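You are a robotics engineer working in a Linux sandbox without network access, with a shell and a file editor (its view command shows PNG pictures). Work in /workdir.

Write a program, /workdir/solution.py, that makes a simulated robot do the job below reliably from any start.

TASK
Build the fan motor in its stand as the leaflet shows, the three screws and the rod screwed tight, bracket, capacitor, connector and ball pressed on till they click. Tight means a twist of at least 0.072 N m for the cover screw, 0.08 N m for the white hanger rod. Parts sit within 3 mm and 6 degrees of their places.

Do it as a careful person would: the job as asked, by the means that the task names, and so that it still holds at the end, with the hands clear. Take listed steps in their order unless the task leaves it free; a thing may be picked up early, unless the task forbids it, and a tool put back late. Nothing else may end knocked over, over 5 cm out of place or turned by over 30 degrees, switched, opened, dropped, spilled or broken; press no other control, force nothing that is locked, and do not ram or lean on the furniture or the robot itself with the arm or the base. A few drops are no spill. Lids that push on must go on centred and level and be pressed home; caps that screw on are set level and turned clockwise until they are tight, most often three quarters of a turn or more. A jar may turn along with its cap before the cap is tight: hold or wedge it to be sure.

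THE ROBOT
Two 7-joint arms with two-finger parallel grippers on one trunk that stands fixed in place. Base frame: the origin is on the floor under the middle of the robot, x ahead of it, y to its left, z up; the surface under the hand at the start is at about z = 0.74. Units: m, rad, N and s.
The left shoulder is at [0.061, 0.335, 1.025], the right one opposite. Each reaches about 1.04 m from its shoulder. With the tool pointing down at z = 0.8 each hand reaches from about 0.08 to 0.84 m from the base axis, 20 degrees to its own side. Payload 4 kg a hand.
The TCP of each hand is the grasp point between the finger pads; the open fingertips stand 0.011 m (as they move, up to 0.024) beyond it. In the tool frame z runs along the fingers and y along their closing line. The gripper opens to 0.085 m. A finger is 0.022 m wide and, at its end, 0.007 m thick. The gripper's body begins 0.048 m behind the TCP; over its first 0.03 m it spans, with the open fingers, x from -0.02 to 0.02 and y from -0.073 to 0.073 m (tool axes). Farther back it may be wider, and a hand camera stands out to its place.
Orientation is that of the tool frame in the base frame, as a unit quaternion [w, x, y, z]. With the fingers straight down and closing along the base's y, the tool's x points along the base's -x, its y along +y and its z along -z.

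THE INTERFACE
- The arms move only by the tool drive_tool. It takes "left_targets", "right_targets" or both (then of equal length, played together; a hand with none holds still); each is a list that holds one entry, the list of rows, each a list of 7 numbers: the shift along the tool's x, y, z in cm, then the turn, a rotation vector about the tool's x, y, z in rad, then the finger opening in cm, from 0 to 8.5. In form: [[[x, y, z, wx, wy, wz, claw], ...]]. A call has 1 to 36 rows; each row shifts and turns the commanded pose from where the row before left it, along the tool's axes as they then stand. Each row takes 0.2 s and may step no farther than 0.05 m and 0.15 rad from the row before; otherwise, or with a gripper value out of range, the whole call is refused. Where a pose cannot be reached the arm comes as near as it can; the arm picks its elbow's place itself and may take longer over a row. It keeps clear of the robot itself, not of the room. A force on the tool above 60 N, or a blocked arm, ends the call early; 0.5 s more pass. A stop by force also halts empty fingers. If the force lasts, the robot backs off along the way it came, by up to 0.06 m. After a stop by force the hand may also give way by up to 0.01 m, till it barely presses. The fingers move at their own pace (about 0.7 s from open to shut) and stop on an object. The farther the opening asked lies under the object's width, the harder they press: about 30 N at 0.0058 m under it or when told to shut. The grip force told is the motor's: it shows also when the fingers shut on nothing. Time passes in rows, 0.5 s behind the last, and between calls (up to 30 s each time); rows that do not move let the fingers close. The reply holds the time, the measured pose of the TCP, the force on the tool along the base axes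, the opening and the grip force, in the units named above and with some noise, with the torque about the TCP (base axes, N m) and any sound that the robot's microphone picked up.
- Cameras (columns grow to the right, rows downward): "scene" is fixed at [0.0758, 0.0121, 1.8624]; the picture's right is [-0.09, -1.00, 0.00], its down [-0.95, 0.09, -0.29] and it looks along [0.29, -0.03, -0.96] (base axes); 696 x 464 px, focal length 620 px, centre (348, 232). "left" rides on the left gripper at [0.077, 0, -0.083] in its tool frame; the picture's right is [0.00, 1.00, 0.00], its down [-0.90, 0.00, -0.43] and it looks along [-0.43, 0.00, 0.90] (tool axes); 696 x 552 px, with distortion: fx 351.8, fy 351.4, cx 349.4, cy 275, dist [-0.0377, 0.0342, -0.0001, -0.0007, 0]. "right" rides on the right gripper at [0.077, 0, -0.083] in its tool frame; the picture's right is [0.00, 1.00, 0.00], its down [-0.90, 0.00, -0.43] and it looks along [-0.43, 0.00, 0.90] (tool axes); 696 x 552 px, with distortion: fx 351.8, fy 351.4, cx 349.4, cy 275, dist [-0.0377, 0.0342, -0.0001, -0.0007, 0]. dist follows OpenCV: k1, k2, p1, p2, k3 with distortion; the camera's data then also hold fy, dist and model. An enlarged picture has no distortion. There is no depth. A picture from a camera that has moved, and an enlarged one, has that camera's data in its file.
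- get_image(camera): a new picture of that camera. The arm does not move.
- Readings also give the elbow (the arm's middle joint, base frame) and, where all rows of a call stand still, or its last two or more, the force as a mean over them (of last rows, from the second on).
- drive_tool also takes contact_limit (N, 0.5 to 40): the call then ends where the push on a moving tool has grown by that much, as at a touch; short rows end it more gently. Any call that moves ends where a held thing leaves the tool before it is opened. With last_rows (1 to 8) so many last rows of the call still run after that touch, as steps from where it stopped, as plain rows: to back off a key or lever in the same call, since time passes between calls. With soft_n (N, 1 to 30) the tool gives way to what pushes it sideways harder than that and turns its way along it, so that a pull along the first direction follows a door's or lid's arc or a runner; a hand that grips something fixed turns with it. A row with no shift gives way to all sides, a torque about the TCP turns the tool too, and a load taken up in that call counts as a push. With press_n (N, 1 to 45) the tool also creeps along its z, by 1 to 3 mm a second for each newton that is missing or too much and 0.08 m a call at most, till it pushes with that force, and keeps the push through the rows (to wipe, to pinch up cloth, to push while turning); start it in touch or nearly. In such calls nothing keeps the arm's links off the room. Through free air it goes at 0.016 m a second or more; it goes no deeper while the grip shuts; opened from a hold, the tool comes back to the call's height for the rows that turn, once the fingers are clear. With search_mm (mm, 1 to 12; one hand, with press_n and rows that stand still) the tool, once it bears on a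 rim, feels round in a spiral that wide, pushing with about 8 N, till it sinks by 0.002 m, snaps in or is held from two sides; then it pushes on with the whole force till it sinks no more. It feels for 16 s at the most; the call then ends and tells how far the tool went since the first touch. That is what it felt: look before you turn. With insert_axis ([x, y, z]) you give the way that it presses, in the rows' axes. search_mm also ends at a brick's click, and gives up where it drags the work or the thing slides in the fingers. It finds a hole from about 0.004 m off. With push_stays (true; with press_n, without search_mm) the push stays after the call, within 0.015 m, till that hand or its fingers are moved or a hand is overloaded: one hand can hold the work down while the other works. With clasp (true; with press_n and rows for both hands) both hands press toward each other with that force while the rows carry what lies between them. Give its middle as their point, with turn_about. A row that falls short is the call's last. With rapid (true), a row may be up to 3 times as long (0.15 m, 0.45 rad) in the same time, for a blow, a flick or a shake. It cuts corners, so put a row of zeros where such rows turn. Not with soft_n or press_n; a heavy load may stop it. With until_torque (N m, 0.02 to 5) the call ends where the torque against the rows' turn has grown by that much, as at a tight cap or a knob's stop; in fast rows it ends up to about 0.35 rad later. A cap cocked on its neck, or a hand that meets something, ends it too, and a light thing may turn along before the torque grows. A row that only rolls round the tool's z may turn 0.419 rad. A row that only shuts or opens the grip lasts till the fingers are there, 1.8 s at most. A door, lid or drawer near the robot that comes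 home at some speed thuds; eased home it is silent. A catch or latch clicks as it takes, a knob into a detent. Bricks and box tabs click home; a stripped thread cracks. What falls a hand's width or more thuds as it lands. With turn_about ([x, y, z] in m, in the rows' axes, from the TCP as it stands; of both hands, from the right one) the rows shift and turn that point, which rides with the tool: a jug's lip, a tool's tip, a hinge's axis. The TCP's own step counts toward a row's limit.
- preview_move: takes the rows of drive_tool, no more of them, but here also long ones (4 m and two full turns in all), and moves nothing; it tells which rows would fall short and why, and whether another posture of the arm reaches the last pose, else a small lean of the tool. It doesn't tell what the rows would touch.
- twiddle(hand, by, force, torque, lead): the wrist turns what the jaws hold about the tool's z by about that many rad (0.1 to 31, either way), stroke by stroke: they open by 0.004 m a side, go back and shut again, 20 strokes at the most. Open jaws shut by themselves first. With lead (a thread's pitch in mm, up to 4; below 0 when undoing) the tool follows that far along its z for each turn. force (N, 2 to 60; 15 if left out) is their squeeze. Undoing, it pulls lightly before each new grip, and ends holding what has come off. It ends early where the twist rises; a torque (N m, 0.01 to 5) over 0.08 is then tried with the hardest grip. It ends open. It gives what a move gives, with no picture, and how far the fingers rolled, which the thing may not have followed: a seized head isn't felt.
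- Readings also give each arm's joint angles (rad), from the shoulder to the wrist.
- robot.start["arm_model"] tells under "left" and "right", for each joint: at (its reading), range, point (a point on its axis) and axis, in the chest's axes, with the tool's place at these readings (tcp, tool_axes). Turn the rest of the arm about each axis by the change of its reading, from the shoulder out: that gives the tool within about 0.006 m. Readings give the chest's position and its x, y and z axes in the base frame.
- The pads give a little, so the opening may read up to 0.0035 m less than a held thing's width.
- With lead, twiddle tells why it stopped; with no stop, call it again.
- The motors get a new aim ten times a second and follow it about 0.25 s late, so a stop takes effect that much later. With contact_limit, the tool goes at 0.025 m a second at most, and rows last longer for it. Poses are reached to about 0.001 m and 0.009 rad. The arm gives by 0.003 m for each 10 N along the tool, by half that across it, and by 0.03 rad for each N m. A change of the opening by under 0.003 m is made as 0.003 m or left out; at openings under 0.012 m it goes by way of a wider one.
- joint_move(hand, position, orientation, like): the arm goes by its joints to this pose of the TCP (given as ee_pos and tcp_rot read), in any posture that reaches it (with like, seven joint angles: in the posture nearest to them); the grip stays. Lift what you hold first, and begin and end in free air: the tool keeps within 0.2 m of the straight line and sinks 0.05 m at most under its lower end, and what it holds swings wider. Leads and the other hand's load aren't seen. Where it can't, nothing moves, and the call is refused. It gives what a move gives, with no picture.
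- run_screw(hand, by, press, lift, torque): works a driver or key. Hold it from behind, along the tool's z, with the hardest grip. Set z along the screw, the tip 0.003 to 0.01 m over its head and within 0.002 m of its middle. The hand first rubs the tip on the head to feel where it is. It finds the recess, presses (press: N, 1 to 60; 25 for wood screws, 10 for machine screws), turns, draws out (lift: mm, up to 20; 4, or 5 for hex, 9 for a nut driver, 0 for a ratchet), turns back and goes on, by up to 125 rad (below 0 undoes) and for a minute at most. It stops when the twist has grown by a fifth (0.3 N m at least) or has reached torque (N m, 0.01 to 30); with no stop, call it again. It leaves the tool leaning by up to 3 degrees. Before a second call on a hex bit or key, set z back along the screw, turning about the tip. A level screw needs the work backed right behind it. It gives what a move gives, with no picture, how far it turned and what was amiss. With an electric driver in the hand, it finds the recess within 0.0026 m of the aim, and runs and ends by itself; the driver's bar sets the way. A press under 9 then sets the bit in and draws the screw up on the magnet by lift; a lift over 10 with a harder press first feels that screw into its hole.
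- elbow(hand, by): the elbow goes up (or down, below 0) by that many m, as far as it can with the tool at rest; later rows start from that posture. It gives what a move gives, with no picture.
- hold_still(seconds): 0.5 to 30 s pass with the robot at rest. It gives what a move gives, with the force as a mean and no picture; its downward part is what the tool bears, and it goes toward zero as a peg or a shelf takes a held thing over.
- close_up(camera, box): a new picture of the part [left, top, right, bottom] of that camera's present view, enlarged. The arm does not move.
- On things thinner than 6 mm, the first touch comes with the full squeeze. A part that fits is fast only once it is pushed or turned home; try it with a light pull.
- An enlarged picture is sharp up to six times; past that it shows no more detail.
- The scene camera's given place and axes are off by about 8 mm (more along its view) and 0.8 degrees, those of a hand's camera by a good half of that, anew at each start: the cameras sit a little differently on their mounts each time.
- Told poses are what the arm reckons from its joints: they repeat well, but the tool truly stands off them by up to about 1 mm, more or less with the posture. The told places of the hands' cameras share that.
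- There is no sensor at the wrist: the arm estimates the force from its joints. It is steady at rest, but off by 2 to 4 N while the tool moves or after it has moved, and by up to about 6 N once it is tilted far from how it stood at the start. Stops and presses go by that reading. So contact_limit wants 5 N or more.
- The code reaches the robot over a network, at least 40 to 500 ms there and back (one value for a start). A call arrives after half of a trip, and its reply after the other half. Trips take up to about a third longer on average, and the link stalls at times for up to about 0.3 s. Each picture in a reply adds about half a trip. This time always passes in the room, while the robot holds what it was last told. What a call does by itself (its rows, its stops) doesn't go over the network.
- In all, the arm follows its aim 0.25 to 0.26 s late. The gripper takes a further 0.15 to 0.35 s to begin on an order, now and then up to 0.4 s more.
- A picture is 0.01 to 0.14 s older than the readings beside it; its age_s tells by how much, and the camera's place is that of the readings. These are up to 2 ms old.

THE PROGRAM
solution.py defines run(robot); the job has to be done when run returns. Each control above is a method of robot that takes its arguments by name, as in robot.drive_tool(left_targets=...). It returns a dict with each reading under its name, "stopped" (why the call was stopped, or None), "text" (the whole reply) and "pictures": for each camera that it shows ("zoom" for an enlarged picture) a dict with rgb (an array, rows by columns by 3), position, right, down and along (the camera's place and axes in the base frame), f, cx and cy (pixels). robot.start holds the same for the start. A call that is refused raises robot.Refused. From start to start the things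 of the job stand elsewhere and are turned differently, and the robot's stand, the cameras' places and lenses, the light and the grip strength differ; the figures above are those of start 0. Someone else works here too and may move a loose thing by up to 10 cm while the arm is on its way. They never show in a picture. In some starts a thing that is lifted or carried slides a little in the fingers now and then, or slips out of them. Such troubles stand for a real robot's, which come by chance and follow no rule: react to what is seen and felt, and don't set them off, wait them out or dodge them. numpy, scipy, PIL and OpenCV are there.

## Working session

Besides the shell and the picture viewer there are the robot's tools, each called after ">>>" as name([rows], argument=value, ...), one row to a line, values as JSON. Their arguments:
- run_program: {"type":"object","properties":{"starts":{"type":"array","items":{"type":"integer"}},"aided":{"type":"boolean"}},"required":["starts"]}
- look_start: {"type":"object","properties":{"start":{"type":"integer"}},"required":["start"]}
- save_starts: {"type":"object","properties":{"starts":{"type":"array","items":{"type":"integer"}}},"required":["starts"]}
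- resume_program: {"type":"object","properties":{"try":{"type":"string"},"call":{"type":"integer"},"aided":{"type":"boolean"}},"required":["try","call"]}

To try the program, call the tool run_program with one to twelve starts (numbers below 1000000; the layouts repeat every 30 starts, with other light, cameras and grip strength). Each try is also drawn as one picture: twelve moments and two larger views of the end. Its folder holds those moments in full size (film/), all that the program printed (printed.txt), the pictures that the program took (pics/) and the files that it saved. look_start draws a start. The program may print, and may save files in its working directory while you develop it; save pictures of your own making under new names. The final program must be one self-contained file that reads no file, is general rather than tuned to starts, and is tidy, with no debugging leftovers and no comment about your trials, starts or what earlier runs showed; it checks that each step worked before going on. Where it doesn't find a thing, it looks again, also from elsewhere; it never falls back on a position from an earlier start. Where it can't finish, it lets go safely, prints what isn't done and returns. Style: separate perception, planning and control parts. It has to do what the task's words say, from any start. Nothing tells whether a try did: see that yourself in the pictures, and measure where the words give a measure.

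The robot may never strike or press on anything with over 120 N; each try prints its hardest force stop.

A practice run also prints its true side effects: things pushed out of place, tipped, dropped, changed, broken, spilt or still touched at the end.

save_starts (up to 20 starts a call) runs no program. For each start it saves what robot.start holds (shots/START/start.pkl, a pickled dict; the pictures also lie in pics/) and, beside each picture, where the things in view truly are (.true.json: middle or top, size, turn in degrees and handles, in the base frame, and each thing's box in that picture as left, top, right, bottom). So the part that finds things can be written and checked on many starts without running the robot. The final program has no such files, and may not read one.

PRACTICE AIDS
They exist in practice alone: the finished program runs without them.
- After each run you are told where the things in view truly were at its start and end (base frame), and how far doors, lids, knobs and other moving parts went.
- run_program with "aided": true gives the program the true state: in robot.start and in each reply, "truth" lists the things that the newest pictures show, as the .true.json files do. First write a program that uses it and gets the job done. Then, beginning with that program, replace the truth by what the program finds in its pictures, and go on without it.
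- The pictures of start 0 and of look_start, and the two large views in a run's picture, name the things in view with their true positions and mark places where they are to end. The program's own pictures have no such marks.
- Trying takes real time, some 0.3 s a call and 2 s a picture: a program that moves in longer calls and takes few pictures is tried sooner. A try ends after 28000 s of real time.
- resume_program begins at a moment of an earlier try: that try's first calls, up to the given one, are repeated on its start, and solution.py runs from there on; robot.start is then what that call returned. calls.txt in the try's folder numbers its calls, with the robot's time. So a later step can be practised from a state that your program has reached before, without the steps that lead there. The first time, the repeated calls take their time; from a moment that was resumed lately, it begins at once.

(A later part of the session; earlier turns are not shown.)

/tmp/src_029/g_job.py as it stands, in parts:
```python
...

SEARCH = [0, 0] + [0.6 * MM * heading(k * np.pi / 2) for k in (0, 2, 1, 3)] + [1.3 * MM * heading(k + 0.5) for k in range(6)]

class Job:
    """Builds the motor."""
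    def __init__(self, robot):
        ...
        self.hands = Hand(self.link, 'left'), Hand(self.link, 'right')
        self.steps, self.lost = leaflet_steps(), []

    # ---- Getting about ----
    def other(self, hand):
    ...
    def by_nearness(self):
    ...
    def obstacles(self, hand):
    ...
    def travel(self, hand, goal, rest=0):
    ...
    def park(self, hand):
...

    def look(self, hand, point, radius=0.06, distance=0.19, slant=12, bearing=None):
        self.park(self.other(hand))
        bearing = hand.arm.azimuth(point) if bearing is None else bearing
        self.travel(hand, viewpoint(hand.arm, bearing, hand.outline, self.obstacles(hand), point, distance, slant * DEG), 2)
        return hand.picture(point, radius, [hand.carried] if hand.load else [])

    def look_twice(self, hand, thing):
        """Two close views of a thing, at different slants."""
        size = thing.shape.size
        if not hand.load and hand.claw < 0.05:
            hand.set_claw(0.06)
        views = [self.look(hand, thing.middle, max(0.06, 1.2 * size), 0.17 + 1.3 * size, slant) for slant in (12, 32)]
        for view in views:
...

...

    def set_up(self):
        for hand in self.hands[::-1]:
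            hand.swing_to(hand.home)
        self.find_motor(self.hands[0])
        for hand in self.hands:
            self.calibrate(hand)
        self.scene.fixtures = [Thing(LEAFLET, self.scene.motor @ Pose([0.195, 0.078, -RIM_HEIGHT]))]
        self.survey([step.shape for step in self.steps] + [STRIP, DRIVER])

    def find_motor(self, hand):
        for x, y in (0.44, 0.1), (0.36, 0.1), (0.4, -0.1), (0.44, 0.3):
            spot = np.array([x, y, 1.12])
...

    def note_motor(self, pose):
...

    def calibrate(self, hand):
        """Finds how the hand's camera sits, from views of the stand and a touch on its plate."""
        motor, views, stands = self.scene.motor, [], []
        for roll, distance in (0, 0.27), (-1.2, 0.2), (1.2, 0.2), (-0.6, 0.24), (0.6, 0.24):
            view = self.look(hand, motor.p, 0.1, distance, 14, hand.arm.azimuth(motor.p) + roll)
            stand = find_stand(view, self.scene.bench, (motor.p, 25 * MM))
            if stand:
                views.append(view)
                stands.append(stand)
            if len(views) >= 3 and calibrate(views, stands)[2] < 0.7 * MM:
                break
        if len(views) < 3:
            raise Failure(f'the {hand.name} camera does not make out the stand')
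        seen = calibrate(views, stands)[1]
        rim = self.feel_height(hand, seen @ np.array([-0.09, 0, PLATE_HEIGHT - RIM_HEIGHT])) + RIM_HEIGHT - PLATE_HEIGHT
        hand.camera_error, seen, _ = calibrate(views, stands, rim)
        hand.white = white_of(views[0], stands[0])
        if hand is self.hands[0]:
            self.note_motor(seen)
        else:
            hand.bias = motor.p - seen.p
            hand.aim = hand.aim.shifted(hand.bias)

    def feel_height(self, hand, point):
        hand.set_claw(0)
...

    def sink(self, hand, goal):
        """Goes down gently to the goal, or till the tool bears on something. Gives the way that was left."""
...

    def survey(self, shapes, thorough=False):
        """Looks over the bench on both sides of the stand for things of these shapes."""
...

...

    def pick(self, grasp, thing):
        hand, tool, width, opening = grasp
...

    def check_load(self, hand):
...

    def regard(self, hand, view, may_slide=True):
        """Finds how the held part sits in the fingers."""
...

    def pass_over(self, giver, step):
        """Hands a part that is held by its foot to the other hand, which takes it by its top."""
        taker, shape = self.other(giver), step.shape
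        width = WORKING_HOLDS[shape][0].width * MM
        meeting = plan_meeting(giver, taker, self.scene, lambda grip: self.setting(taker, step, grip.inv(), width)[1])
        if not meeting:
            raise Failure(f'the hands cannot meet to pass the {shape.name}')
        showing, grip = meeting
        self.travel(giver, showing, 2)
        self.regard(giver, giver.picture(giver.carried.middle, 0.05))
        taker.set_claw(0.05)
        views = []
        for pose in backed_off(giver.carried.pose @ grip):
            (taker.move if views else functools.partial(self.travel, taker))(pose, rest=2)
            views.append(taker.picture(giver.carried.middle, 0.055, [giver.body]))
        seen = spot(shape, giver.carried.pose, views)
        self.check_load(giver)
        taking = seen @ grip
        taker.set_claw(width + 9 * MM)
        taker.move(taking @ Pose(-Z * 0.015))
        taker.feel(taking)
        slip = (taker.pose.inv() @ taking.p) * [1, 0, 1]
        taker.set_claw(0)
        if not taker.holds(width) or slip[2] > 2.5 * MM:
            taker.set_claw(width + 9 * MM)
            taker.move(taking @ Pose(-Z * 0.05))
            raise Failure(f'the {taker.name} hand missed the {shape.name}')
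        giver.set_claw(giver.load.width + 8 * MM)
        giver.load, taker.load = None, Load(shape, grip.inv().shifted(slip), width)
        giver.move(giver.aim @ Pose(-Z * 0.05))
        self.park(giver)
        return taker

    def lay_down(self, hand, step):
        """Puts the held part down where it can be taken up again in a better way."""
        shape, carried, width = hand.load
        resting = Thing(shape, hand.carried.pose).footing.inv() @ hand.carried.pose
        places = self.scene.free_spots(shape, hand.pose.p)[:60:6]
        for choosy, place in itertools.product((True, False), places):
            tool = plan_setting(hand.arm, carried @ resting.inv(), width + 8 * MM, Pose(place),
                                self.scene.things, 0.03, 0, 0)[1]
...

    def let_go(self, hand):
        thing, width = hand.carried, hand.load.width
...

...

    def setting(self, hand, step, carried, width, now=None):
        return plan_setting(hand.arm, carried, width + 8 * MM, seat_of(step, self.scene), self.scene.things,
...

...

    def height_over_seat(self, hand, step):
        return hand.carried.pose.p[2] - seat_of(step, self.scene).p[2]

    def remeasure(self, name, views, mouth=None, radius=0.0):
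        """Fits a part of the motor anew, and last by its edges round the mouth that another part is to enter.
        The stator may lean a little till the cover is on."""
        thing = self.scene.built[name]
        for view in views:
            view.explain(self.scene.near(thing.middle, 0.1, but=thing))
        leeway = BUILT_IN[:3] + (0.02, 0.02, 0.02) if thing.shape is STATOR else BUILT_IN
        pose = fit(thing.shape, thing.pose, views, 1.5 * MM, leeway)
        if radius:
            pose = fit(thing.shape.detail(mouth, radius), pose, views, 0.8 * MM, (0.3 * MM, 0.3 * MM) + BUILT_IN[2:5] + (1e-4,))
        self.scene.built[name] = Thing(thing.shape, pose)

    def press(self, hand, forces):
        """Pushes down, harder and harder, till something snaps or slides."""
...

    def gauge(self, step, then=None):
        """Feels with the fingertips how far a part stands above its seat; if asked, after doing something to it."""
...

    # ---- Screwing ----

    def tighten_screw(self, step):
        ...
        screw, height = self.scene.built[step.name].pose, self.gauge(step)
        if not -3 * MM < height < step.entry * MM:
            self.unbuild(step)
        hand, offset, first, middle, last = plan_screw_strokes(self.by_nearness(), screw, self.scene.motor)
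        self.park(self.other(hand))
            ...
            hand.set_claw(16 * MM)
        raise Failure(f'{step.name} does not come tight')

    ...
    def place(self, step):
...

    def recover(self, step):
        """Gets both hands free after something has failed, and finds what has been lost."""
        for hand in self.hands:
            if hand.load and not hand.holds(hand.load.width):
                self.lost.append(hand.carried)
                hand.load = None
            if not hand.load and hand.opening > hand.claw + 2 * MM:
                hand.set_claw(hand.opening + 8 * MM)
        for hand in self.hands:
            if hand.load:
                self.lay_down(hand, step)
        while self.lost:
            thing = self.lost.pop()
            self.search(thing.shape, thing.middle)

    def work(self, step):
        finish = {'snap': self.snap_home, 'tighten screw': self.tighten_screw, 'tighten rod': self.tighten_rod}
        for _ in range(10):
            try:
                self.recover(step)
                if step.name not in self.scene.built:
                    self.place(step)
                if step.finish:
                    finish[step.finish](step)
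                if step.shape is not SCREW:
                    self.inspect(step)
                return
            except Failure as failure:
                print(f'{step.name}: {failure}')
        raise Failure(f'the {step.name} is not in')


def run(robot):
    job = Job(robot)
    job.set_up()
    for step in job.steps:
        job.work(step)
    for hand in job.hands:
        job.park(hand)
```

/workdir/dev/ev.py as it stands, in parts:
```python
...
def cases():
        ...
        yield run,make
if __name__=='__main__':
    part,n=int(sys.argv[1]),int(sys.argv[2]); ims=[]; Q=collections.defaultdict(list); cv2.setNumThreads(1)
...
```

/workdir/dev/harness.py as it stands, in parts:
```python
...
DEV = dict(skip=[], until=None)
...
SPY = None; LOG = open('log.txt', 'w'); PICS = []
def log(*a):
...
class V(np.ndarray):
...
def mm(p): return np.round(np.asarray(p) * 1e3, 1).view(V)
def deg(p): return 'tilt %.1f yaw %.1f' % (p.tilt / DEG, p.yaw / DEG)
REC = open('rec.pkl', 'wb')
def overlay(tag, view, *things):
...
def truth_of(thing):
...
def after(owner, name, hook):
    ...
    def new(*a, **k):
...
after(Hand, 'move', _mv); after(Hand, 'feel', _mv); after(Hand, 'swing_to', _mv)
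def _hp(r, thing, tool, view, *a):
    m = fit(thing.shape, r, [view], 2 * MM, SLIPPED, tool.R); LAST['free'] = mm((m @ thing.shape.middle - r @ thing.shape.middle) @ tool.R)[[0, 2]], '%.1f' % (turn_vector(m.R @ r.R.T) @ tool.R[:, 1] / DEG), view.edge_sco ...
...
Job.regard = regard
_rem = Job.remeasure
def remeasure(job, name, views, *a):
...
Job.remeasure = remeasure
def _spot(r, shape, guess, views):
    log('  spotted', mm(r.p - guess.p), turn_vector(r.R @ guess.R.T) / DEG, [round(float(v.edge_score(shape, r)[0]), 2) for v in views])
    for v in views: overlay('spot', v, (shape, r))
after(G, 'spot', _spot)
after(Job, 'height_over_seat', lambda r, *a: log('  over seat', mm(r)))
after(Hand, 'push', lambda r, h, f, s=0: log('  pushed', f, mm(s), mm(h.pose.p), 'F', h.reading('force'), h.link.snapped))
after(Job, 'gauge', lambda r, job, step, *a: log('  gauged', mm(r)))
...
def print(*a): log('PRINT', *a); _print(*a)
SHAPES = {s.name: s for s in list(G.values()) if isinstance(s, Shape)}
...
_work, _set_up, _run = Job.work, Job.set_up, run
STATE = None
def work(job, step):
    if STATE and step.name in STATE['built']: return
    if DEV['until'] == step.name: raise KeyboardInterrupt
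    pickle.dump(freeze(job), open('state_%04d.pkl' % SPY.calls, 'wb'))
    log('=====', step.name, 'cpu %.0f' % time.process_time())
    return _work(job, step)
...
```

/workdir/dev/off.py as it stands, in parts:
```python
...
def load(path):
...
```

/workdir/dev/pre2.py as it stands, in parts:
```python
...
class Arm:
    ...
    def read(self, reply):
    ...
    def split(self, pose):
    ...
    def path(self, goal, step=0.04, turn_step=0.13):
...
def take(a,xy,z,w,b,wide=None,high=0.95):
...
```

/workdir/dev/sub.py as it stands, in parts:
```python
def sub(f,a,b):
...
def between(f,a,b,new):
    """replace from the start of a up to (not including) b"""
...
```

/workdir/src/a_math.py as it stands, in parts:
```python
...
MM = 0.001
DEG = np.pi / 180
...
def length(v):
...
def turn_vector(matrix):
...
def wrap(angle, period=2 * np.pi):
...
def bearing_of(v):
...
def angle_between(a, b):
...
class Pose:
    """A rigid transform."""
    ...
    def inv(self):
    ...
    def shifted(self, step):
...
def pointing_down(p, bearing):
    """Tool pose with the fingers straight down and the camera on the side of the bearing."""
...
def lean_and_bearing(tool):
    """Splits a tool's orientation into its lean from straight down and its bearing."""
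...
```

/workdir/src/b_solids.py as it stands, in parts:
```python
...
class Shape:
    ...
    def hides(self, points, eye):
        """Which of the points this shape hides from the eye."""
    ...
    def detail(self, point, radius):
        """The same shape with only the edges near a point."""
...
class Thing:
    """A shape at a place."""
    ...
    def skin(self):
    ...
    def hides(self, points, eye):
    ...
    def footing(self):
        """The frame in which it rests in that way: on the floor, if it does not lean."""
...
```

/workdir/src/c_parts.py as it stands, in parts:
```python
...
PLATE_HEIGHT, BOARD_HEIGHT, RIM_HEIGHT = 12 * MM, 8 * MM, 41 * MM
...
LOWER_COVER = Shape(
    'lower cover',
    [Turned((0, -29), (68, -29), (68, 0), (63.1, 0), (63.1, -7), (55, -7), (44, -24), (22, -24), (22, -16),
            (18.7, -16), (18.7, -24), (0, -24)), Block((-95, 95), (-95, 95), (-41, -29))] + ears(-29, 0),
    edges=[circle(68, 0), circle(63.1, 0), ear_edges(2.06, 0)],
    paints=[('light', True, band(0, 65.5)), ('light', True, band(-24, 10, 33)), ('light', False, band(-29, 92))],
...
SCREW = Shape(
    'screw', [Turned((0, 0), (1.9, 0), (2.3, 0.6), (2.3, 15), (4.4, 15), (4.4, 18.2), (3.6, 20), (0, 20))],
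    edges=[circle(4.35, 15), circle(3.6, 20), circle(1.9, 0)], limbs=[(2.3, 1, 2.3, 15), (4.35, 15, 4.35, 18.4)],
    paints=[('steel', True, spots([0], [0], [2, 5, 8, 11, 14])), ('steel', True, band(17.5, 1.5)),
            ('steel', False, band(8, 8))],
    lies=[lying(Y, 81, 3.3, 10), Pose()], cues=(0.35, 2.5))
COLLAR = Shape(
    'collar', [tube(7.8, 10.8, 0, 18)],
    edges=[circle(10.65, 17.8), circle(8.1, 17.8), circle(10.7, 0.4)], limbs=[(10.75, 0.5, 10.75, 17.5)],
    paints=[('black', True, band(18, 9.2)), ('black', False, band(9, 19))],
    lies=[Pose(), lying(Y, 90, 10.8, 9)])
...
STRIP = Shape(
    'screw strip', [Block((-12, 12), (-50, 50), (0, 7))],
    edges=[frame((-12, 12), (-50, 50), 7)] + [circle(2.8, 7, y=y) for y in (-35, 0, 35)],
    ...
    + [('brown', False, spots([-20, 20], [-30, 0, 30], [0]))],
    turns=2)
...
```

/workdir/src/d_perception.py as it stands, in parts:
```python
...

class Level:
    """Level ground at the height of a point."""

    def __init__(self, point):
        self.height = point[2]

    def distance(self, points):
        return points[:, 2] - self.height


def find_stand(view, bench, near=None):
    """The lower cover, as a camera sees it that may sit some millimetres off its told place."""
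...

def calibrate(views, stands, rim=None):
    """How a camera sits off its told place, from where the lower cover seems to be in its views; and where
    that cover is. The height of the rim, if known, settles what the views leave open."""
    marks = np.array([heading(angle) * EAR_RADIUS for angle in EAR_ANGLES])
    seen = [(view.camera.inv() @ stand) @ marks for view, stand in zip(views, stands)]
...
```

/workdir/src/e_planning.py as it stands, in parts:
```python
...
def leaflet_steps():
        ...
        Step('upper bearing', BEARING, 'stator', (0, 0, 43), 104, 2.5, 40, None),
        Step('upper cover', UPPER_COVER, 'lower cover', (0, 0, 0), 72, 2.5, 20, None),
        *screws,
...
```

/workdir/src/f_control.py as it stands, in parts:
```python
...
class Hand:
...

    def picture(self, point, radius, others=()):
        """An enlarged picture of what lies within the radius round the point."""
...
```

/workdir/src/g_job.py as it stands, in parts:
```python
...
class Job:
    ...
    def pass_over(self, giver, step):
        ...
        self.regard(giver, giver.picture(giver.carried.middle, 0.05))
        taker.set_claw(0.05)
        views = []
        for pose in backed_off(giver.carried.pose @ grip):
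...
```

```bash
cd /workdir && cat > /tmp/ed2.py <<'EOF'
import sys; sys.path.insert(0,'dev')
from sub import *
sub('g','''        self.steps, self.lost = leaflet_steps(), []
''','''        self.steps, self.done = leaflet_steps(), []
        self.lost, self.mistaken = [], []       # parts that have gone astray; sightings that were not borne out
        self.setbacks, self.chance = 0, np.random.default_rng(0)

    def whim(self):
        """A cost by chance, which grows with the setbacks in a step."""
        return 0.5 * self.setbacks * self.chance.random()
''')
between('g','    def look(self','    def look_twice','''    def look(self, hand, point, radius=0.06, distance=0.19, slant=12, bearing=None):
        self.park(self.other(hand))
        bearing = hand.arm.azimuth(point) if bearing is None else bearing
        self.travel(hand, plan_look(hand.arm, hand.outline, self.obstacles(hand), point, distance, slant * DEG, bearing), 2)
        return hand.picture(point, radius)

''')
sub('g','''        if not hand.load and hand.claw < 0.05:
            hand.set_claw(0.06)
        views = [self.look''','''        hand.spread()
        views = [self.look''')
sub('f','''    def picture(self''','''    def spread(self):
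        """Takes the fingers out of the camera's sight with the next move."""
        self.claw = max(self.claw, 0.06)

    def picture(self''')
between('g','    def set_up(self','    def find_motor','''    def set_up(self):
        for hand in self.hands[::-1]:
            if self.scene.motor is None:
                hand.swing_to(hand.home)
        self.find_motor(self.hands[0])
        for hand in self.hands:
            self.calibrate(hand)
        self.scene.fixtures = [Thing(LEAFLET, self.scene.motor @ Pose([0.195, 0.078, -RIM_HEIGHT]))]
        self.note(self.survey([step.shape for step in self.steps] + [STRIP, DRIVER]))

''')
between('g','    def calibrate(self','    def feel_height','''    def calibrate(self, hand):
        """Finds how the hand's camera sits, from three views of the stand that agree and a touch on its plate."""
        motor, sights, trio = self.scene.motor, [], None
        for roll, distance in (0, 0.27), (-1.2, 0.2), (1.2, 0.2), (-0.7, 0.23), (0.7, 0.23), (0, 0.19):
            with contextlib.suppress(Failure):
                view = self.look(hand, motor.p, 0.1, distance, 14, hand.arm.azimuth(motor.p) + roll)
                stand = find_stand(view, self.scene.bench, (motor.p, 25 * MM))
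                sights += [(view, stand)] if stand else []
            trio = min(itertools.combinations(sights, 3), key=lambda trio: calibrate(trio)[2], default=None)
            if trio and calibrate(trio)[2] < 0.7 * MM:
                break
        if not trio:
            raise Failure(f'the {hand.name} camera does not make out the stand')
        plate = calibrate(trio)[1] @ np.array([-0.09, 0, PLATE_HEIGHT - RIM_HEIGHT])
        hand.camera_error, seen, _ = calibrate(trio, self.feel_height(hand, plate) + RIM_HEIGHT - PLATE_HEIGHT)
        hand.white = white_of(*trio[0])
        if hand is self.hands[0]:
            self.note_motor(seen)
        else:
            hand.bias, hand.aim = hand.bias + motor.p - seen.p, hand.aim.shifted(motor.p - seen.p)

''')
sub('d','''def calibrate(views, stands, rim=None):
    """How a camera sits off its told place, from where the lower cover seems to be in its views; and where
    that cover is. The height of the rim, if known, settles what the views leave open."""
''','''def calibrate(sights, rim=None):
    """How a camera sits off its told place, from its views and where the lower cover seems to be in them; where
    that cover is; and how far the views disagree. The height of the rim, if known, settles what they leave open."""
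    views, stands = zip(*sights)
''')
between('g','    def survey(self','    def pick(self','''    def overview(self, hand, point):
        """A view from high up, in a list; or an empty list where the hand cannot get to."""
        hand.spread()
        with contextlib.suppress(Failure):
            return [self.look(hand, np.r_[point[:2], self.scene.bench + BOARD_HEIGHT], 0.135, 0.345, 10)]
        return []

    def hand_for(self, point):
        return self.hands[int(point[1] < self.scene.motor.p[1])]

    def survey(self, shapes, xs=(-0.1, 0.11), ys=(0.19, 0.39)):
        """Looks over the bench on both sides of the stand for things of these shapes."""
        views = [view for hand in self.hands[::-1] for row, y in enumerate(ys) for x in (xs[::-1] if row % 2 else xs)
                 for view in self.overview(hand, self.scene.motor.p + [x, y * hand.side, 0])]
        return self.recognise(views, shapes)

    def recognise(self, views, shapes):
        mistaken = [thing for thing in self.mistaken if thing.shape in shapes]
        return recognise(views, shapes, self.scene.bench, self.scene.things + mistaken)

    def note(self, things):
        for thing in things:
            (self.scene.fixtures if thing.shape in (STRIP, DRIVER) else self.scene.loose).append(thing)

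    def search(self, shape, point):
        """Looks for a thing that is no longer where it was: first near there, then everywhere."""
        def nearby():
            return self.recognise(self.overview(self.hand_for(point), point), [shape])

        def on_stand():
            hand, motor = self.by_nearness()[0], self.scene.motor
            hand.spread()
            views = [self.look(hand, motor.p, 0.11, 0.29, 16, hand.arm.azimuth(motor.p) + roll) for roll in (-1.3, 1.3)]
            return find_on_stand(views, shape, motor, self.scene.things + self.mistaken)

        everywhere = functools.partial(self.survey, [shape])
        closely = functools.partial(self.survey, [shape], (-0.19, 0, 0.18), (0.07, 0.27, 0.47))
        for look in (on_stand, nearby, everywhere, closely) if self.scene.over_stand(point) else (
                nearby, everywhere, on_stand, closely):
            found = look()
            if found:
                return self.note(found)
        self.mistaken.clear()

    def examine(self, hand, thing):
        """Measures a loose thing from close by. Gives it anew, with the ground that it rests on."""
        views, shape, bench = self.look_twice(hand, thing), thing.shape, self.scene.bench
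        self.scene.loose.remove(thing)
        if self.scene.over_stand(thing.middle):
            seen, least, ground = perched(shape, thing.pose, views), FAIR_QUALITY, Level(bench + PLATE_HEIGHT)
        else:
            starts = [thing.pose] + sightings(views[0], shape, bench + BOARD_HEIGHT, 1, (thing.middle, 12 * MM))
            seen = finest(settle(shape, start, views, bench) for start in starts
                          if possible(Thing(shape, start), self.scene.things))
            least, ground = LEAST_QUALITY, seen and Ground(views[0], seen.middle, bench)
        if seen is None or seen.quality < least:
            self.search(shape, thing.middle)
            self.mistaken.append(thing)
            raise Failure(f'the {shape.name} was not where it had been seen')
        seen = right_way_up(seen, views[0])
        self.scene.loose.append(seen)
        return seen, ground

    # ---- Taking things ----

    def fetch(self, step):
        """Gets the step's part into a hand that can put it in. Gives that hand."""
        for _ in range(4):
            thing = self.choose_part(step.shape)
            hand = self.hand_for(thing.middle)
            thing, ground = self.examine(hand, thing)
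            grasp, purpose = self.choose_grasp(self.hands, thing, ground, step)
            if grasp.hand is not hand:
                hand = grasp.hand
                thing, ground = self.examine(hand, thing)
                grasp, purpose = self.choose_grasp([hand], thing, ground, step)
            self.pick(grasp, thing)
            if purpose == 'work':
                return hand
            if purpose == 'pass':
                return self.pass_over(hand, step)
            self.lay_down(hand, step, purpose == 'right')
        raise Failure(f'the {step.shape.name} offers no hold')

    def choose_part(self, shape):
        """The loose part of that shape that is easiest to take."""
        if not any(thing.shape is shape for thing in self.scene.loose):
            self.search(shape, self.scene.motor.p + Y * 0.2)
        things = [thing for thing in self.scene.loose if thing.shape is shape]
        if not things:
            raise Failure(f'no {shape.name} is to be found')
        return min(things, key=lambda thing: thing.pose.tilt + self.whim()
                   - 20 * room(thing.skin, self.scene.near(thing.middle, 0.05, but=thing)))

    def useful_grasp(self, hands, thing, ground, step):
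        """A grasp with which to put the thing in, to pass it to the other hand or to right it; with that purpose."""
        def working(grasp):
            cost, tool = self.setting(grasp.hand, step, grasp.tool.inv() @ thing.pose, grasp.width, step.entry)
            return cost if tool else None

        if not thing.fallen:
            purpose, sequel = 'work', working
        elif thing.shape is SCREW:
            purpose, sequel = 'pass', lambda _: 0
            carried = pointing_down(Z * 0.036, 0).inv()
            hands = [hand for hand in hands if self.setting(self.other(hand), step, carried, 9 * MM, step.entry)[1]]
        else:
            purpose, sequel = 'right', functools.partial(cost_of_righting, thing=thing)
        holds = (FALLEN_HOLDS if thing.fallen else WORKING_HOLDS)[thing.shape]
        grasp = plan_grasp(hands, thing, holds, self.scene, ground, sequel, self.whim)
        return grasp and (grasp, purpose)

    def choose_grasp(self, hands, thing, ground, step):
        """A useful grasp, or else one with which to shift the thing."""
        choice = self.useful_grasp(hands, thing, ground, step)
        if choice:
            return choice
        holds = SHIFTING_HOLDS.get((thing.shape, thing.fallen), []) + (FALLEN_HOLDS if thing.fallen else WORKING_HOLDS)[thing.shape]
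        grasp = plan_grasp(hands, thing, holds, self.scene, ground, lambda _: 0, self.whim)
        if grasp:
            return grasp, 'shift'
        raise Failure(f'there is no room for the fingers at the {thing.shape.name}')

''')
between('g','    def regard(self','    def pass_over','''    def regard(self, hand):
        """Finds how the held part sits in the fingers, with the other hand's camera looking on from the side.
        Gives the view of the holding hand."""
        part, watcher, views = hand.carried, self.other(hand), []
        radius = max(0.045, 1.15 * part.shape.size)
        watcher.spread()
        with contextlib.suppress(Failure):
            self.travel(watcher, plan_side_look(watcher.arm, watcher.outline, self.obstacles(watcher), part, hand.body), 2)
            views.append(watcher.picture(part.middle, radius, [hand.body]))
        self.park(watcher)
        views.insert(0, hand.picture(part.pose.p, radius))
        self.check_load(hand)
        hand.load = hand.load._replace(pose=hand.pose.inv() @ held_pose(hand.carried, hand.pose, views))
        return views[0]

''')
between('g','    def pass_over(self','    def let_go','''    def pass_over(self, giver, step):
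        """Hands a part that is held by its foot to the other hand, which takes it by its top."""
        taker, shape = self.other(giver), step.shape
        width = WORKING_HOLDS[shape][0].width * MM
        meeting = plan_meeting(giver, taker, self.scene, lambda grip: self.setting(taker, step, grip.inv(), width, step.entry)[1])
        if not meeting:
            raise Failure(f'the hands cannot meet to pass the {shape.name}')
        showing, grip = meeting
        self.travel(giver, showing, 2)
        taker.spread()
        views = []
        for pose in backed_off(giver.carried.pose @ grip):
            (taker.move if views else functools.partial(self.travel, taker))(pose, rest=2)
            views.append(taker.picture(giver.carried.middle, 0.055, [giver.body]))
        seen = spot(shape, giver.carried.pose, views, 4.5 * MM, swings(giver.pose.R[:, 1]))
        self.check_load(giver)
        if seen.quality < LEAST_QUALITY:
            raise Failure(f'the {taker.name} camera does not make out the {shape.name}')
        taking = seen.pose @ grip
        taker.set_claw(width + 9 * MM)
        taker.move(taking @ Pose(-Z * 0.015))
        taker.feel(taking)
        slip = (taker.pose.inv() @ taking.p) * [1, 0, 1]
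        taker.set_claw(0)
        if not taker.holds(width) or slip[2] > 2.5 * MM:
            taker.set_claw(width + 9 * MM)
            taker.back_off(0.05)
            raise Failure(f'the {taker.name} hand missed the {shape.name}')
        giver.set_claw(giver.load.width + 8 * MM)
        giver.load, taker.load = None, Load(shape, grip.inv().shifted(slip), width)
        giver.back_off(0.05)
        self.park(giver)
        return taker

    def lay_down(self, hand, step, righted=False):
        """Puts the held part down, upright or as it lay, where it can be taken up again in a better way."""
        self.park(self.other(hand))
        resting = Pose() if righted else hand.carried.footing.inv() @ hand.carried.pose
        boards = Level(self.scene.bench + BOARD_HEIGHT)
        tool = plan_laying(hand, resting, self.scene, lambda thing: self.useful_grasp(self.hands, thing, boards, step))
        self.travel(hand, tool.shifted(Z * 0.03))
        self.sink(hand, tool.shifted(-Z * 12 * MM))
        self.scene.loose.append(hand.carried)
        self.let_go(hand)

''')
between('d','class Level:','def find_stand','''class Level:
    """Level ground."""

    def __init__(self, height):
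        self.height = height

    def distance(self, points):
        return points[:, 2] - self.height


''')
between('g','    def setting(self','    def height_over_seat','''    def setting(self, hand, step, carried, width, slack, now=None):
        return plan_setting(hand.arm, carried, width + 8 * MM, seat_of(step, self.scene), self.scene.things,
                            rise_of(step), slack * MM, step.shape.turns, now)

    def aligned(self, hand, step, now):
        """The tool pose with the held part on its seat."""
        for slack in step.entry, step.drop:
            tool = self.setting(hand, step, hand.load.pose, hand.load.width, slack, now)[1]
            if tool:
                return tool
        raise Failure(f'the {step.name} cannot be put in as it is held')

    def put_in(self, hand, step):
        """Lowers the held part onto its seat; where it does not enter, looks again and tries beside.
        Gives how far above its seat it has stopped."""
        rise, tool = rise_of(step), None
        for offset in SEARCH:
            tool = self.aligned(hand, step, tool)
            if length(tool.shifted(Z * rise).p - hand.aim.p) > 2 * MM:
                self.travel(hand, tool.shifted(Z * rise), 2)
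            view = self.regard(hand)
            view.hands = [*view.hands, hand.carried]
            self.remeasure(step.mate, [view], np.array([*step.offset[:2], step.mouth]) * MM, 0.6 * step.shape.size + 6 * MM)
            tool = self.aligned(hand, step, tool)
            hand.move(tool.shifted(offset + Z * (depth_of(step) + 8 * MM)))
            height = self.lower(hand, step, tool.shifted(offset - Z * 8 * MM))
            if height < step.drop * MM:
                return height
            hand.move(hand.aim.shifted(Z * (rise - height)), rest=2)
        raise Failure(f'the {step.name} does not go in')

    def lower(self, hand, step, goal):
        """Lowers the held part, and wriggles it where it has entered but sticks. The collar may have to draw
        the shaft to the middle of the upper cover. Gives the height above the seat."""
        self.sink(hand, goal)
        for stir in 1.5 * MM, 2.5 * MM:
            height = self.height_over_seat(hand, step)
            if step.entry * MM < height < depth_of(step) - 3 * MM:
                centre = self.scene.built['upper cover'] if step.shape is COLLAR and height < 6 * MM else hand.carried
                hand.push(8, stir, (centre.pose.p - hand.carried.pose.p) * [1, 1, 0])
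                self.check_load(hand)
        return self.height_over_seat(hand, step)

''')
between('g','    def remeasure(self','    def press(self','''    def remeasure(self, name, views, mouth=None, radius=0.0):
        """Fits a part of the motor anew, and last by its edges round the mouth that another part is to enter."""
        thing = self.scene.built[name]
        for view in views:
            view.explain(self.scene.near(thing.middle, 0.1, but=thing))
        pose = fit(thing.shape, thing.pose, views, 1.5 * MM, BUILT_IN)
        if radius:
            pose = fit(thing.shape.detail(mouth, radius), pose, views, 0.8 * MM, (0.3 * MM, 0.3 * MM) + BUILT_IN[2:5] + (1e-4,))
        self.scene.built[name] = Thing(thing.shape, pose)

''')
between('g','    def gauge(self','    # ---- Screwing','''    def gauge(self, step, then=None, within=np.inf):
        """Feels with the fingertips how far a part stands above its seat; if asked, after doing something to it,
        provided it is there and within that height."""
        hand, tool, opening, rise = plan_push(self.by_nearness(), step, self.scene)
        self.park(self.other(hand))
        hand.set_claw(opening)
        self.travel(hand, tool.shifted(Z * rise))
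        height = self.sink(hand, tool.shifted(-Z * 6 * MM)) - 6 * MM
        if then and MISSING < height < within:
            then(hand)
            hand.move(hand.aim.shifted(Z * 3 * MM))
            height = self.sink(hand, tool.shifted(-Z * 6 * MM)) - 6 * MM
        hand.move(tool.shifted(Z * rise))
        return height

    def inspect(self, step):
        """Makes sure that a part is on its seat: by sight, and by touch where a doubt remains."""
        sure = self.scene.built[step.name].quality > 0
        views = self.look_twice(self.by_nearness()[0], self.scene.built[step.name])
        self.remeasure(step.name, views)
        seated = looks_seated(self.scene.built[step.name], views)
        if step.shape in PUSHES and not (sure and seated):
            height = self.gauge(step, lambda hand: hand.push(10, MM))
            if abs(height) > 2.2 * MM:
                self.unbuild(step, height)
        elif not seated:
            self.unbuild(step, 0.0)

    def unbuild(self, step, height):
        """Takes note that a part is not on its seat after all, but at that height or missing."""
        thing = Thing(step.shape, self.scene.built.pop(step.name).pose.shifted(Z * height))
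        (self.scene.loose if height > MISSING else self.lost).append(thing)
        raise Failure(f'the {step.name} is not on its seat')

    def snap_home(self, step):
        if not self.link.snapped:
            height = self.gauge(step, lambda hand: self.press(hand, (22, 32, 42)), step.entry * MM)
            if not (self.link.snapped or MISSING < height < MM):
                self.unbuild(step, height)

''')
sub('g','''        if not -3 * MM < height < step.entry * MM:
            self.unbuild(step)
        hand, offset''','''        if not MISSING < height < step.entry * MM:
            self.unbuild(step, height)
        hand, offset''')
sub('g','''        raise Failure(f'{step.name} does not come tight')''','''        self.unbuild(step, self.gauge(step))''')
sub('g','''            if not -3 * MM < height < step.entry * MM:
                self.unbuild(step)
''','''            if not MISSING < height < step.entry * MM:
                self.unbuild(step, height)
''')
sub('g','SEARCH = [','MISSING = -3 * MM       # fingertips that get this far below a seated part\'s top have found no part\nSEARCH = [')
between('g','    def recover(self','','''    def recover(self, step):
        """Gets both hands free after something has failed, and finds what has been lost. A part that has
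        slipped right over its seat may have fallen into place."""
        if any(hand.load for hand in self.hands):
            self.link.act('hold_still', seconds=1.5)
        for hand in self.hands:
            dropped = hand.load and not hand.holds(hand.load.width) and hand.carried
            if dropped:
                hand.load, seat = None, seat_of(step, self.scene)
                if length((dropped.pose.p - seat.p)[:2]) < 5 * MM:
                    self.scene.built[step.name] = Thing(step.shape, seat, 0)
                else:
                    self.lost.append(dropped)
            if not hand.load and hand.opening > hand.claw + 2 * MM:
                hand.set_claw(hand.opening + 8 * MM)
            if dropped:
                hand.back_off(0.04)
        for hand in self.hands:
            if hand.load:
                self.lay_down(hand, step)
        while self.lost:
            thing = self.lost.pop()
            self.search(thing.shape, thing.middle)

    def work(self, step):
        finish = {'snap': self.snap_home, 'tighten screw': self.tighten_screw, 'tighten rod': self.tighten_rod}
        self.recover(step)
        if step.name not in self.scene.built:
            self.place(step)
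        if step.finish:
            finish[step.finish](step)
        if step.shape is not SCREW:
            self.inspect(step)

    def persist(self, name, action, most):
        """Tries an action till it works out."""
        for setbacks in range(most):
            self.setbacks = setbacks
            try:
                return action()
            except Failure as failure:
                print(f'{name}: {failure}')
        raise Failure(f'giving up at the {name}')

    def build(self):
        self.persist('first look', self.set_up, 3)
        for step in self.steps:
            self.link.snapped = False
            self.persist(step.name, functools.partial(self.work, step), 10)
            self.done.append(step)

    def withdraw(self):
        """Sets down what is still held, and takes both hands clear."""
        for hand in self.hands:
            with contextlib.suppress(Failure):
                if hand.load:
                    self.sink(hand, hand.aim.shifted(Z * (self.scene.bench - hand.carried.skin[:, 2].min())))
                    self.let_go(hand)
            with contextlib.suppress(Failure):
                self.park(hand)


def run(robot):
    job = Job(robot)
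    try:
        job.build()
    except Failure as failure:
        print(f'{failure}; not done: {", ".join(step.name for step in job.steps if step not in job.done)}')
    job.withdraw()
''')
EOF
python3 /tmp/ed2.py && cat src/*.py > /tmp/s.py && python3 -c "import ast;ast.parse(open('/tmp/s.py').read())"
```

```text
(no output)
```

```bash
cd /workdir && cat > /tmp/ed3.py <<'EOF'
import sys; sys.path.insert(0,'dev')
from sub import *
sub('g','''        taker.spread()
        views = []''','''        taker.set_claw(0.05)
        views = []''')
sub('e',"(0, 0, 0), 72, 2.5, 20, None)","(0, 0, 0), 72, 2.5, 5, None)")
between('g','    def overview(self','    def hand_for','''    def overview(self, hand, point, distance=0.345):
        """A view from high up, in a list; or an empty list where the hand cannot get to."""
        hand.spread()
        with contextlib.suppress(Failure):
            return [self.look(hand, np.r_[point[:2], self.scene.bench + BOARD_HEIGHT], 0.39 * distance, distance, 10)]
        return []

''')
between('g','    def search(self','    def examine','''    def search(self, shape, point=None):
        """Looks for a thing that is missing: first near the point where it was, then everywhere."""
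        def nearby():
            hand = self.hand_for(point)
            return self.recognise(self.overview(hand, point, 0.36) + self.overview(hand, point, 0.23), [shape])

        def on_stand():
            hand, motor = self.by_nearness()[0], self.scene.motor
            hand.spread()
            views = [self.look(hand, motor.p, 0.11, 0.29, 16, hand.arm.azimuth(motor.p) + roll) for roll in (-1.3, 1.3)]
            return find_on_stand(views, shape, motor, self.scene.things + self.mistaken)

        everywhere = functools.partial(self.survey, [shape])
        closely = functools.partial(self.survey, [shape], (-0.19, 0, 0.18), (0.07, 0.27, 0.47))
        if point is None:
            looks = closely, on_stand, everywhere
        elif self.scene.over_stand(point):
            looks = on_stand, nearby, everywhere, closely
        else:
            looks = nearby, everywhere, on_stand, closely
        for look in looks:
            found = look()
            if found:
                return self.note(found)
        self.mistaken.clear()

''')
sub('g','''            self.search(shape, self.scene.motor.p + Y * 0.2)
''','''            strips = (thing.middle for thing in self.scene.fixtures if thing.shape is STRIP and shape is SCREW)
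            self.search(shape, next(strips, None))
''')
# harness
between('h','def _hp(','_rem = Job.remeasure','''def _hp(r, thing, tool, views):
    LAST['hviews'] = views; LAST['hedges'] = [round(float(v.edge_score(thing.shape, r)[0]), 2) for v in views]
after(G, 'held_pose', _hp)
_regard = Job.regard
def regard(job, hand):
    old = hand.load.pose; before = hand.carried; r = _regard(job, hand); new = hand.load.pose; s = LAST['spot']; V = LAST['hviews']
    log('  regard', hand.load.shape.name, 'shift', mm(new @ hand.load.shape.middle - old @ hand.load.shape.middle), 'turn %.1f' % (turn_vector(new.R @ old.R.T)[1] / DEG), 'edges', LAST['hedges'],
        'spot', mm((s.middle - before.middle) @ hand.pose.R), (turn_vector(s.pose.R @ before.pose.R.T) @ hand.pose.R / DEG).view(globals()['V']), 'q', float(s.quality),
        'eye %s' % ('%.0f' % (wrap(bearing_of(V[1].camera.p - before.middle) - lean_and_bearing(hand.pose)[1]) / DEG) if len(V) > 1 else None), truth_of(hand.carried))
    for v in V: overlay('regard', v, (hand.load.shape, hand.carried.pose)); 
    pickle.dump(dict(tag='held', at=SPY.calls, tool=(hand.pose.p, hand.pose.R), before=(before.shape.name, before.pose.p, before.pose.R)), REC)
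    return r
Job.regard = regard
''')
between('h','def _spot(','after(G, \'spot\'','''def _spot(r, shape, guess, views, *a):
    LAST['spot'] = r
    if sys._getframe(2).f_code.co_name == 'held_pose': return
    log('  spotted', mm(r.pose.p - guess.p), turn_vector(r.pose.R @ guess.R.T) / DEG, [round(float(v.edge_score(shape, r.pose)[0]), 2) for v in views], truth_of(r))
    for v in views: overlay('spot', v, (shape, r.pose))
''')
sub('h',"after(Job, 'height_over_seat', lambda r, *a: log('  over seat', mm(r)))","after(Job, 'lower', lambda r, *a: log('  over seat', mm(r)))\nafter(Job, 'lay_down', lambda r, job, *a: log('laid down', mm(job.scene.loose[-1].middle), deg(job.scene.loose[-1].pose)))\nafter(Hand, 'follow', lambda r, h, g, *a: r or log('  MISSED aim', h.name, mm(g.p), mm(h.pose.p - g.p), h.reading('joint angles')))")
sub('h',"lambda r, h, f, s=0: log('  pushed', f, mm(s),","lambda r, h, f, s=0, a=0: log('  pushed', f, mm(s), mm(a),")
sub('h','''    if STATE and step.name in STATE['built']: return
    if DEV['until'] == step.name: raise KeyboardInterrupt
    pickle''','''    if STATE and step.name in STATE['built']: return
    if DEV['until'] == step.name: raise KeyboardInterrupt
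    if job.setbacks: return _work(job, step)
    pickle''')
sub('h',"log('=====', step.name, 'cpu %.0f' % time.process_time())","log('=====', step.name, 'cpu %.0f' % time.process_time(), time.strftime('%H:%M'))")
EOF
python3 /tmp/ed3.py; cat > dev/dry.py <<'EOF'
# dry run with mock perception: python3 dev/dry.py part nparts [names]
exec(open('/workdir/dev/off.py').read())
import os,traceback
src=open('/workdir/dev/ev.py').read().split("if __name__")[0].split('\n',2)[2]; exec(src)
cv2.setNumThreads(1)
def scenes():
    os.makedirs('/workdir/dev/scenes',exist_ok=True)
    for name,make in cases():
        def get(name=name,make=make):
            f=f'/workdir/dev/scenes/{name}.pkl'
            if not os.path.exists(f):
                V,motor,T=make(); bench=motor.p[2]-RIM_HEIGHT
                found=recognise(V,[s.shape for s in leaflet_steps()]+[STRIP,DRIVER],bench,[Thing(LOWER_COVER,motor)]); out=[]
                for t in found:
                    v=min(V,key=lambda v:np.abs((v.project(t.middle)-v.size/2)/v.size).max()); v.explain([]); g=Ground(v,t.middle,bench)
                    out.append((t.shape.name,t.pose.p,t.pose.R,t.quality,g.__dict__))
                pickle.dump((motor.p,motor.R,out),open(f,'wb'))
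            return pickle.load(open(f,'rb'))
        yield name,get
START=pickle.load(open('/workdir/runs/029_start5/state_0588.pkl','rb'))['start']
class Fake:
    start=START; Refused=KeyError
    def hold_still(s,**k): return dict(START,text='')
OUT=[]
def say(*a): OUT.append(' '.join(map(str,a)))
Hand.pose=property(lambda h:getattr(h,'aim',h.home)); Hand.opening=property(lambda h:h.load.width if getattr(h,'load',None) else getattr(h,'claw',.06))
def play(h,poses,rest=0,**o):
    h.rows=getattr(h,'rows',0)+len(poses)+3
    for g in poses:
        if isinstance(g,Pose): h.aim=g
        else: h.claw=g
    if isinstance(g:=poses[-1] if len(poses) else None,Pose) and not h.arm.spans(g): say('[beyond %s %s]'%(h.name,(g.p*1e3).round()))
    return False
Hand.play=play; Hand.raise_elbow=lambda h:None; Hand.holds=lambda h,w:True; Hand.push=lambda h,*a:setattr(h.link,'snapped',True); Hand.twiddle=lambda *a:True
class FV:
    hands=[]
    def explain(s,t): pass
    def edge_score(s,*a): return [1]
Hand.picture=lambda *a:FV()
def fit(shape,pose,*a): return pose
def held_pose(thing,tool,views):
    if len(views)<2: say('[ONE VIEW]')
    return thing.pose
def spot(shape,guess,*a): return Thing(shape,guess)
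def looks_seated(*a): return True
def screw_head(s,v): return s
def likeness(*a): return 1
Job.nip_screw=(lambda old:lambda *a:old(*a) or True)(Job.nip_screw)
def examine(job,hand,thing):
    job.look_twice(hand,thing); return thing,getattr(thing,'ground',Level(job.scene.bench+BOARD_HEIGHT))
Job.examine=examine
def sink(job,hand,goal):
    who=sys._getframe(1).f_code.co_name
    left={'lower':8,'gauge':6,'lay_down':12}.get(who,0)*MM
    if who=='pick' and sys._getframe(1).f_locals['beyond']: left=3*MM
    hand.feel(goal.shifted(Z*left)); return left
Job.sink=sink
_cg=Job.choose_grasp
def cg(job,hands,thing,*a):
    g,p=_cg(job,hands,thing,*a); c=thing.footing.inv()@g.tool; lean=angle_between(c.axis,-Z)/DEG
    if p!='work' or lean>5 or g.opening-g.width<.013: say('%s:%s %s l%.0f o%.0f;'%(thing.shape.name,p,g.hand.name[0],lean,(g.opening-g.width)*1e3))
    return g,p
Job.choose_grasp=cg
_psl=plan_side_look
def plan_side_look(arm,outline,things,part,holder):
    t=_psl(arm,outline,things,part,holder); eye=t@CAMERA_ON_TOOL.p
    e=part.pose@part.shape.outline(part.pose.inv()@eye)[:,:3]
    SIDE.append((part.shape.name,holder.hides(e,eye).mean(),angle_between(eye-part.middle,holder.pose@CAMERA_ON_TOOL.p-part.middle)/DEG)); return t
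SIDE=[]
_p=print
def print(*a): say('!!',*a)
def make_job(get):
    p,R,things=get(); job=Job(Fake()); job.note_motor(Pose(p,R))
    for h in job.hands: h.aim=h.home; h.claw=.06
    job.scene.fixtures=[Thing(LEAFLET,job.scene.motor@Pose([0.195,0.078,-RIM_HEIGHT]))]
    for n,q,R,ql,g in things:
        t=Thing(SHAPES[n],Pose(q,R),ql); t.ground=Ground.__new__(Ground); t.ground.__dict__=g; job.note([t])
    job.set_up=lambda:None
    job.search=lambda *a:None
    return job
if __name__=='__main__':
    part,n=int(sys.argv[1]),int(sys.argv[2])
    for k,(name,get) in enumerate(scenes()):
        if k%n!=part or (len(sys.argv)>3 and not any(name.endswith(a) for a in sys.argv[3:])): continue
        job=make_job(get); t0=time.process_time(); OUT.clear(); job.persist=lambda name,a,most:Job.persist(job,name,a,2)
        try: job.build(); job.withdraw()
        except Failure as f: say('FAILED',f)
        except Exception: say(traceback.format_exc())
        _p(name,'%.0fs rows %d'%(time.process_time()-t0,sum(h.rows for h in job.hands)),' '.join(OUT),flush=True)
    for s in dict.fromkeys(x[0] for x in SIDE):
        a=np.array([x[1:] for x in SIDE if x[0]==s]); _p(s,'hidden %.2f/%.2f angle %.0f/%.0f'%(np.median(a[:,0]),a[:,0].max(),np.median(a[:,1]),a[:,1].min()),end=' | ')
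EOF
(timeout 560 python3 dev/dry.py 0 2 > /tmp/d0.txt 2>&1 &  timeout 560 python3 dev/dry.py 1 2 > /tmp/d1.txt 2>&1; wait); cat /tmp/d0.txt /tmp/d1.txt | cut -c1-900
```

```text
020_start1 14s rows 5975 screw:pass r l0 o14; screw:pass r l0 o14; screw:shift l l0 o14; screw:shift l l0 o14; screw:pass l l0 o14; capacitor:right r l35 o14; capacitor:work r l10 o14; rod:work r l10 o14; bell:work l l10 o14; bell:work l l10 o14; ball:work r l10 o14;
020_start2 3s rows 909 spacer:shift l l5 o14; spacer:right r l55 o14; !! spacer: [0.46 0.47 0.76] cannot be looked at spacer:right r l55 o14; !! spacer: [0.46 0.47 0.76] cannot be looked at FAILED giving up at the spacer
021_start10 4s rows 2701 screw:pass r l0 o14; !! screw 3: there is no room for the fingers at the screw !! screw 3: there is no room for the fingers at the screw FAILED giving up at the screw 3
021_start17 5s rows 2719 screw:pass r l0 o14; screw:pass r l0 o14; !! screw 3: there is no room for the fingers at the screw !! screw 3: there is no room for the fingers at the screw FAILED giving up at the screw 3
021_start22 12s rows 5693 screw:pass r l0 o14; screw:pass r l0 o14; screw:shift r l0 o14; screw:pass r l0 o14; bracket:work r l0 o8; capacitor:shift r l0 o14; capacitor:right r l45 o14;
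021_start6 7s rows 3926 spacer:work l l10 o14; screw:pass r l0 o14; screw:pass r l0 o14; bracket:work r l0 o8; capacitor:right l l35 o14; !! capacitor: there is no free way to [ 0.37 -0.34  0.86] capacitor:right l l35 o14; !! capacitor: there is no free way to [ 0.37 -0.34  0.86] FAILED giving up at the capacitor
021_start8 11s rows 5192 spacer:work l l10 o14; bearing:work l l20 o14; screw:pass l l0 o14; screw:pass l l0 o14; screw:pass l l0 o14; screw:pass l l0 o14; [ONE VIEW] collar:work r l10 o14; connector:work r l30 o8; [ONE VIEW]
026_start0 10s rows 5168 screw:pass r l0 o14; [ONE VIEW] screw:shift r l10 o14; screw:pass r l0 o14;
029_start1 4s rows 2780 screw:pass r l0 o14; screw:pass r l0 o14; !! screw 3: there is no room for the fingers at the screw !! screw 3: there is no room for the fingers at the screw FAILED giving up at the screw 3
029_start11 9s rows 5130 bearing:work l l10 o14; screw:pass r l0 o8; screw:pass r l0 o14;
029_start4 13s rows 5421 bearing:work l l10 o14; spacer:work l l10 o14; [ONE VIEW] screw:shift l l0 o14; screw:shift l l0 o14; screw:pass l l0 o14; [ONE VIEW] collar:work r l10 o14; capacitor:shift r l0 o14; capacitor:right r l35 o14;
bearing hidden 0.00/0.27 angle 95/88 | rotor ring hidden 0.26/0.36 angle 83/73 | stator hidden 0.26/0.31 angle 80/73 | spacer hidden 0.02/0.33 angle 95/91 | upper cover hidden 0.14/0.14 angle 67/66 | screw hidden 0.00/0.36 angle 93/91 | collar hidden 0.10/0.13 angle 95/95 | bracket hidden 0.23/0.24 angle 26/26 | capacitor hidden 0.00/0.23 angle 95/24 | connector hidden 0.08/0.44 angle 93/62 | rod hidden 0.28/0.44 angle 81/63 | bell hidden 0.22/0.27 angle 81/77 | ball hidden 0.17/0.21 angle 90/42 | 020_start11 9s rows 5107 bearing:work l l10 o14; screw:pass r l0 o14; screw:pass r l0 o14; bracket:work r l0 o8;
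020_start24 14s rows 5560 stator:work l l10 o14; screw:pass r l0 o14; collar:work r l10 o14; [ONE VIEW] capacitor:shift r l0 o14; capacitor:right r l35 o8; capacitor:work r l10 o14; rod:work r l10 o14; bell:work l l10 o14; bell:work l l10 o14; ball:work r l10 o14;
021_start14 10s rows 5729 screw:pass r l0 o14; screw:shift r l0 o14; screw:pass r l0 o14; [ONE VIEW] screw:shift r l0 o14; screw:pass r l0 o14; bracket:work r l0 o8; capacitor:right r l35 o5; connector:work r l20 o14;
021_start19 14s rows 5710 stator:work l l30 o14; spacer:work l l10 o14; screw:pass r l0 o14; screw:shift r l0 o14; screw:pass r l0 o14; screw:pass r l0 o14; bracket:work r l0 o8; capacitor:right r l35 o14; connector:work r l10 o14; rod:work r l10 o14; bell:work r l10 o14; ball:work r l10 o14;
021_start3 7s rows 5030 screw:pass r l0 o14;
021_start7 10s rows 5566 bearing:work l l10 o14; screw:pass r l0 o14; screw:pass r l0 o14; capacitor:right l l45 o14; capacitor:right l l45 o14;
025_start2 3s rows 947 stator:work l l30 o14; spacer:shift l l5 o14; spacer:right r l55 o14; !! spacer: [0.46 0.46 0.76] cannot be looked at spacer:right r l55 o14; !! spacer: [0.46 0.46 0.76] cannot be looked at FAILED giving up at the spacer
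026_start6 9s rows 5562 spacer:work l l10 o14; screw:pass r l0 o14; screw:pass r l0 o14; capacitor:shift r l0 o14; capacitor:right r l35 o14;
029_start10 13s rows 5581 screw:pass r l0 o14; screw:pass r l0 o5; capacitor:right r l35 o14; capacitor:work r l30 o14; rod:work r l10 o14; bell:work r l10 o14; ball:work r l10 o14;
029_start17 4s rows 2727 screw:pass r l0 o14; screw:pass r l0 o14; !! screw 3: there is no room for the fingers at the screw !! screw 3: there is no room for the fingers at the screw FAILED giving up at the screw 3
029_start5 8s rows 5109 screw:shift r l10 o14; screw:pass r l0 o14;
bearing hidden 0.00/0.27 angle 94/88 | rotor ring hidden 0.17/0.36 angle 89/73 | stator hidden 0.26/0.32 angle 80/62 | spacer hidden 0.00/0.33 angle 95/91 | upper cover hidden 0.10/0.14 angle 74/67 | screw hidden 0.09/0.35 angle 93/92 | collar hidden 0.04/0.15 angle 95/85 | bracket hidden 0.24/0.25 angle 26/26 | capacitor hidden 0.00/0.20 angle 95/22 | connector hidden 0.07/0.11 angle 93/22 | rod hidden 0.25/0.44 angle 82/63 | bell hidden 0.20/0.26 angle 81/77 | ball hidden 0.16/0.25 angle 91/42 | 
```

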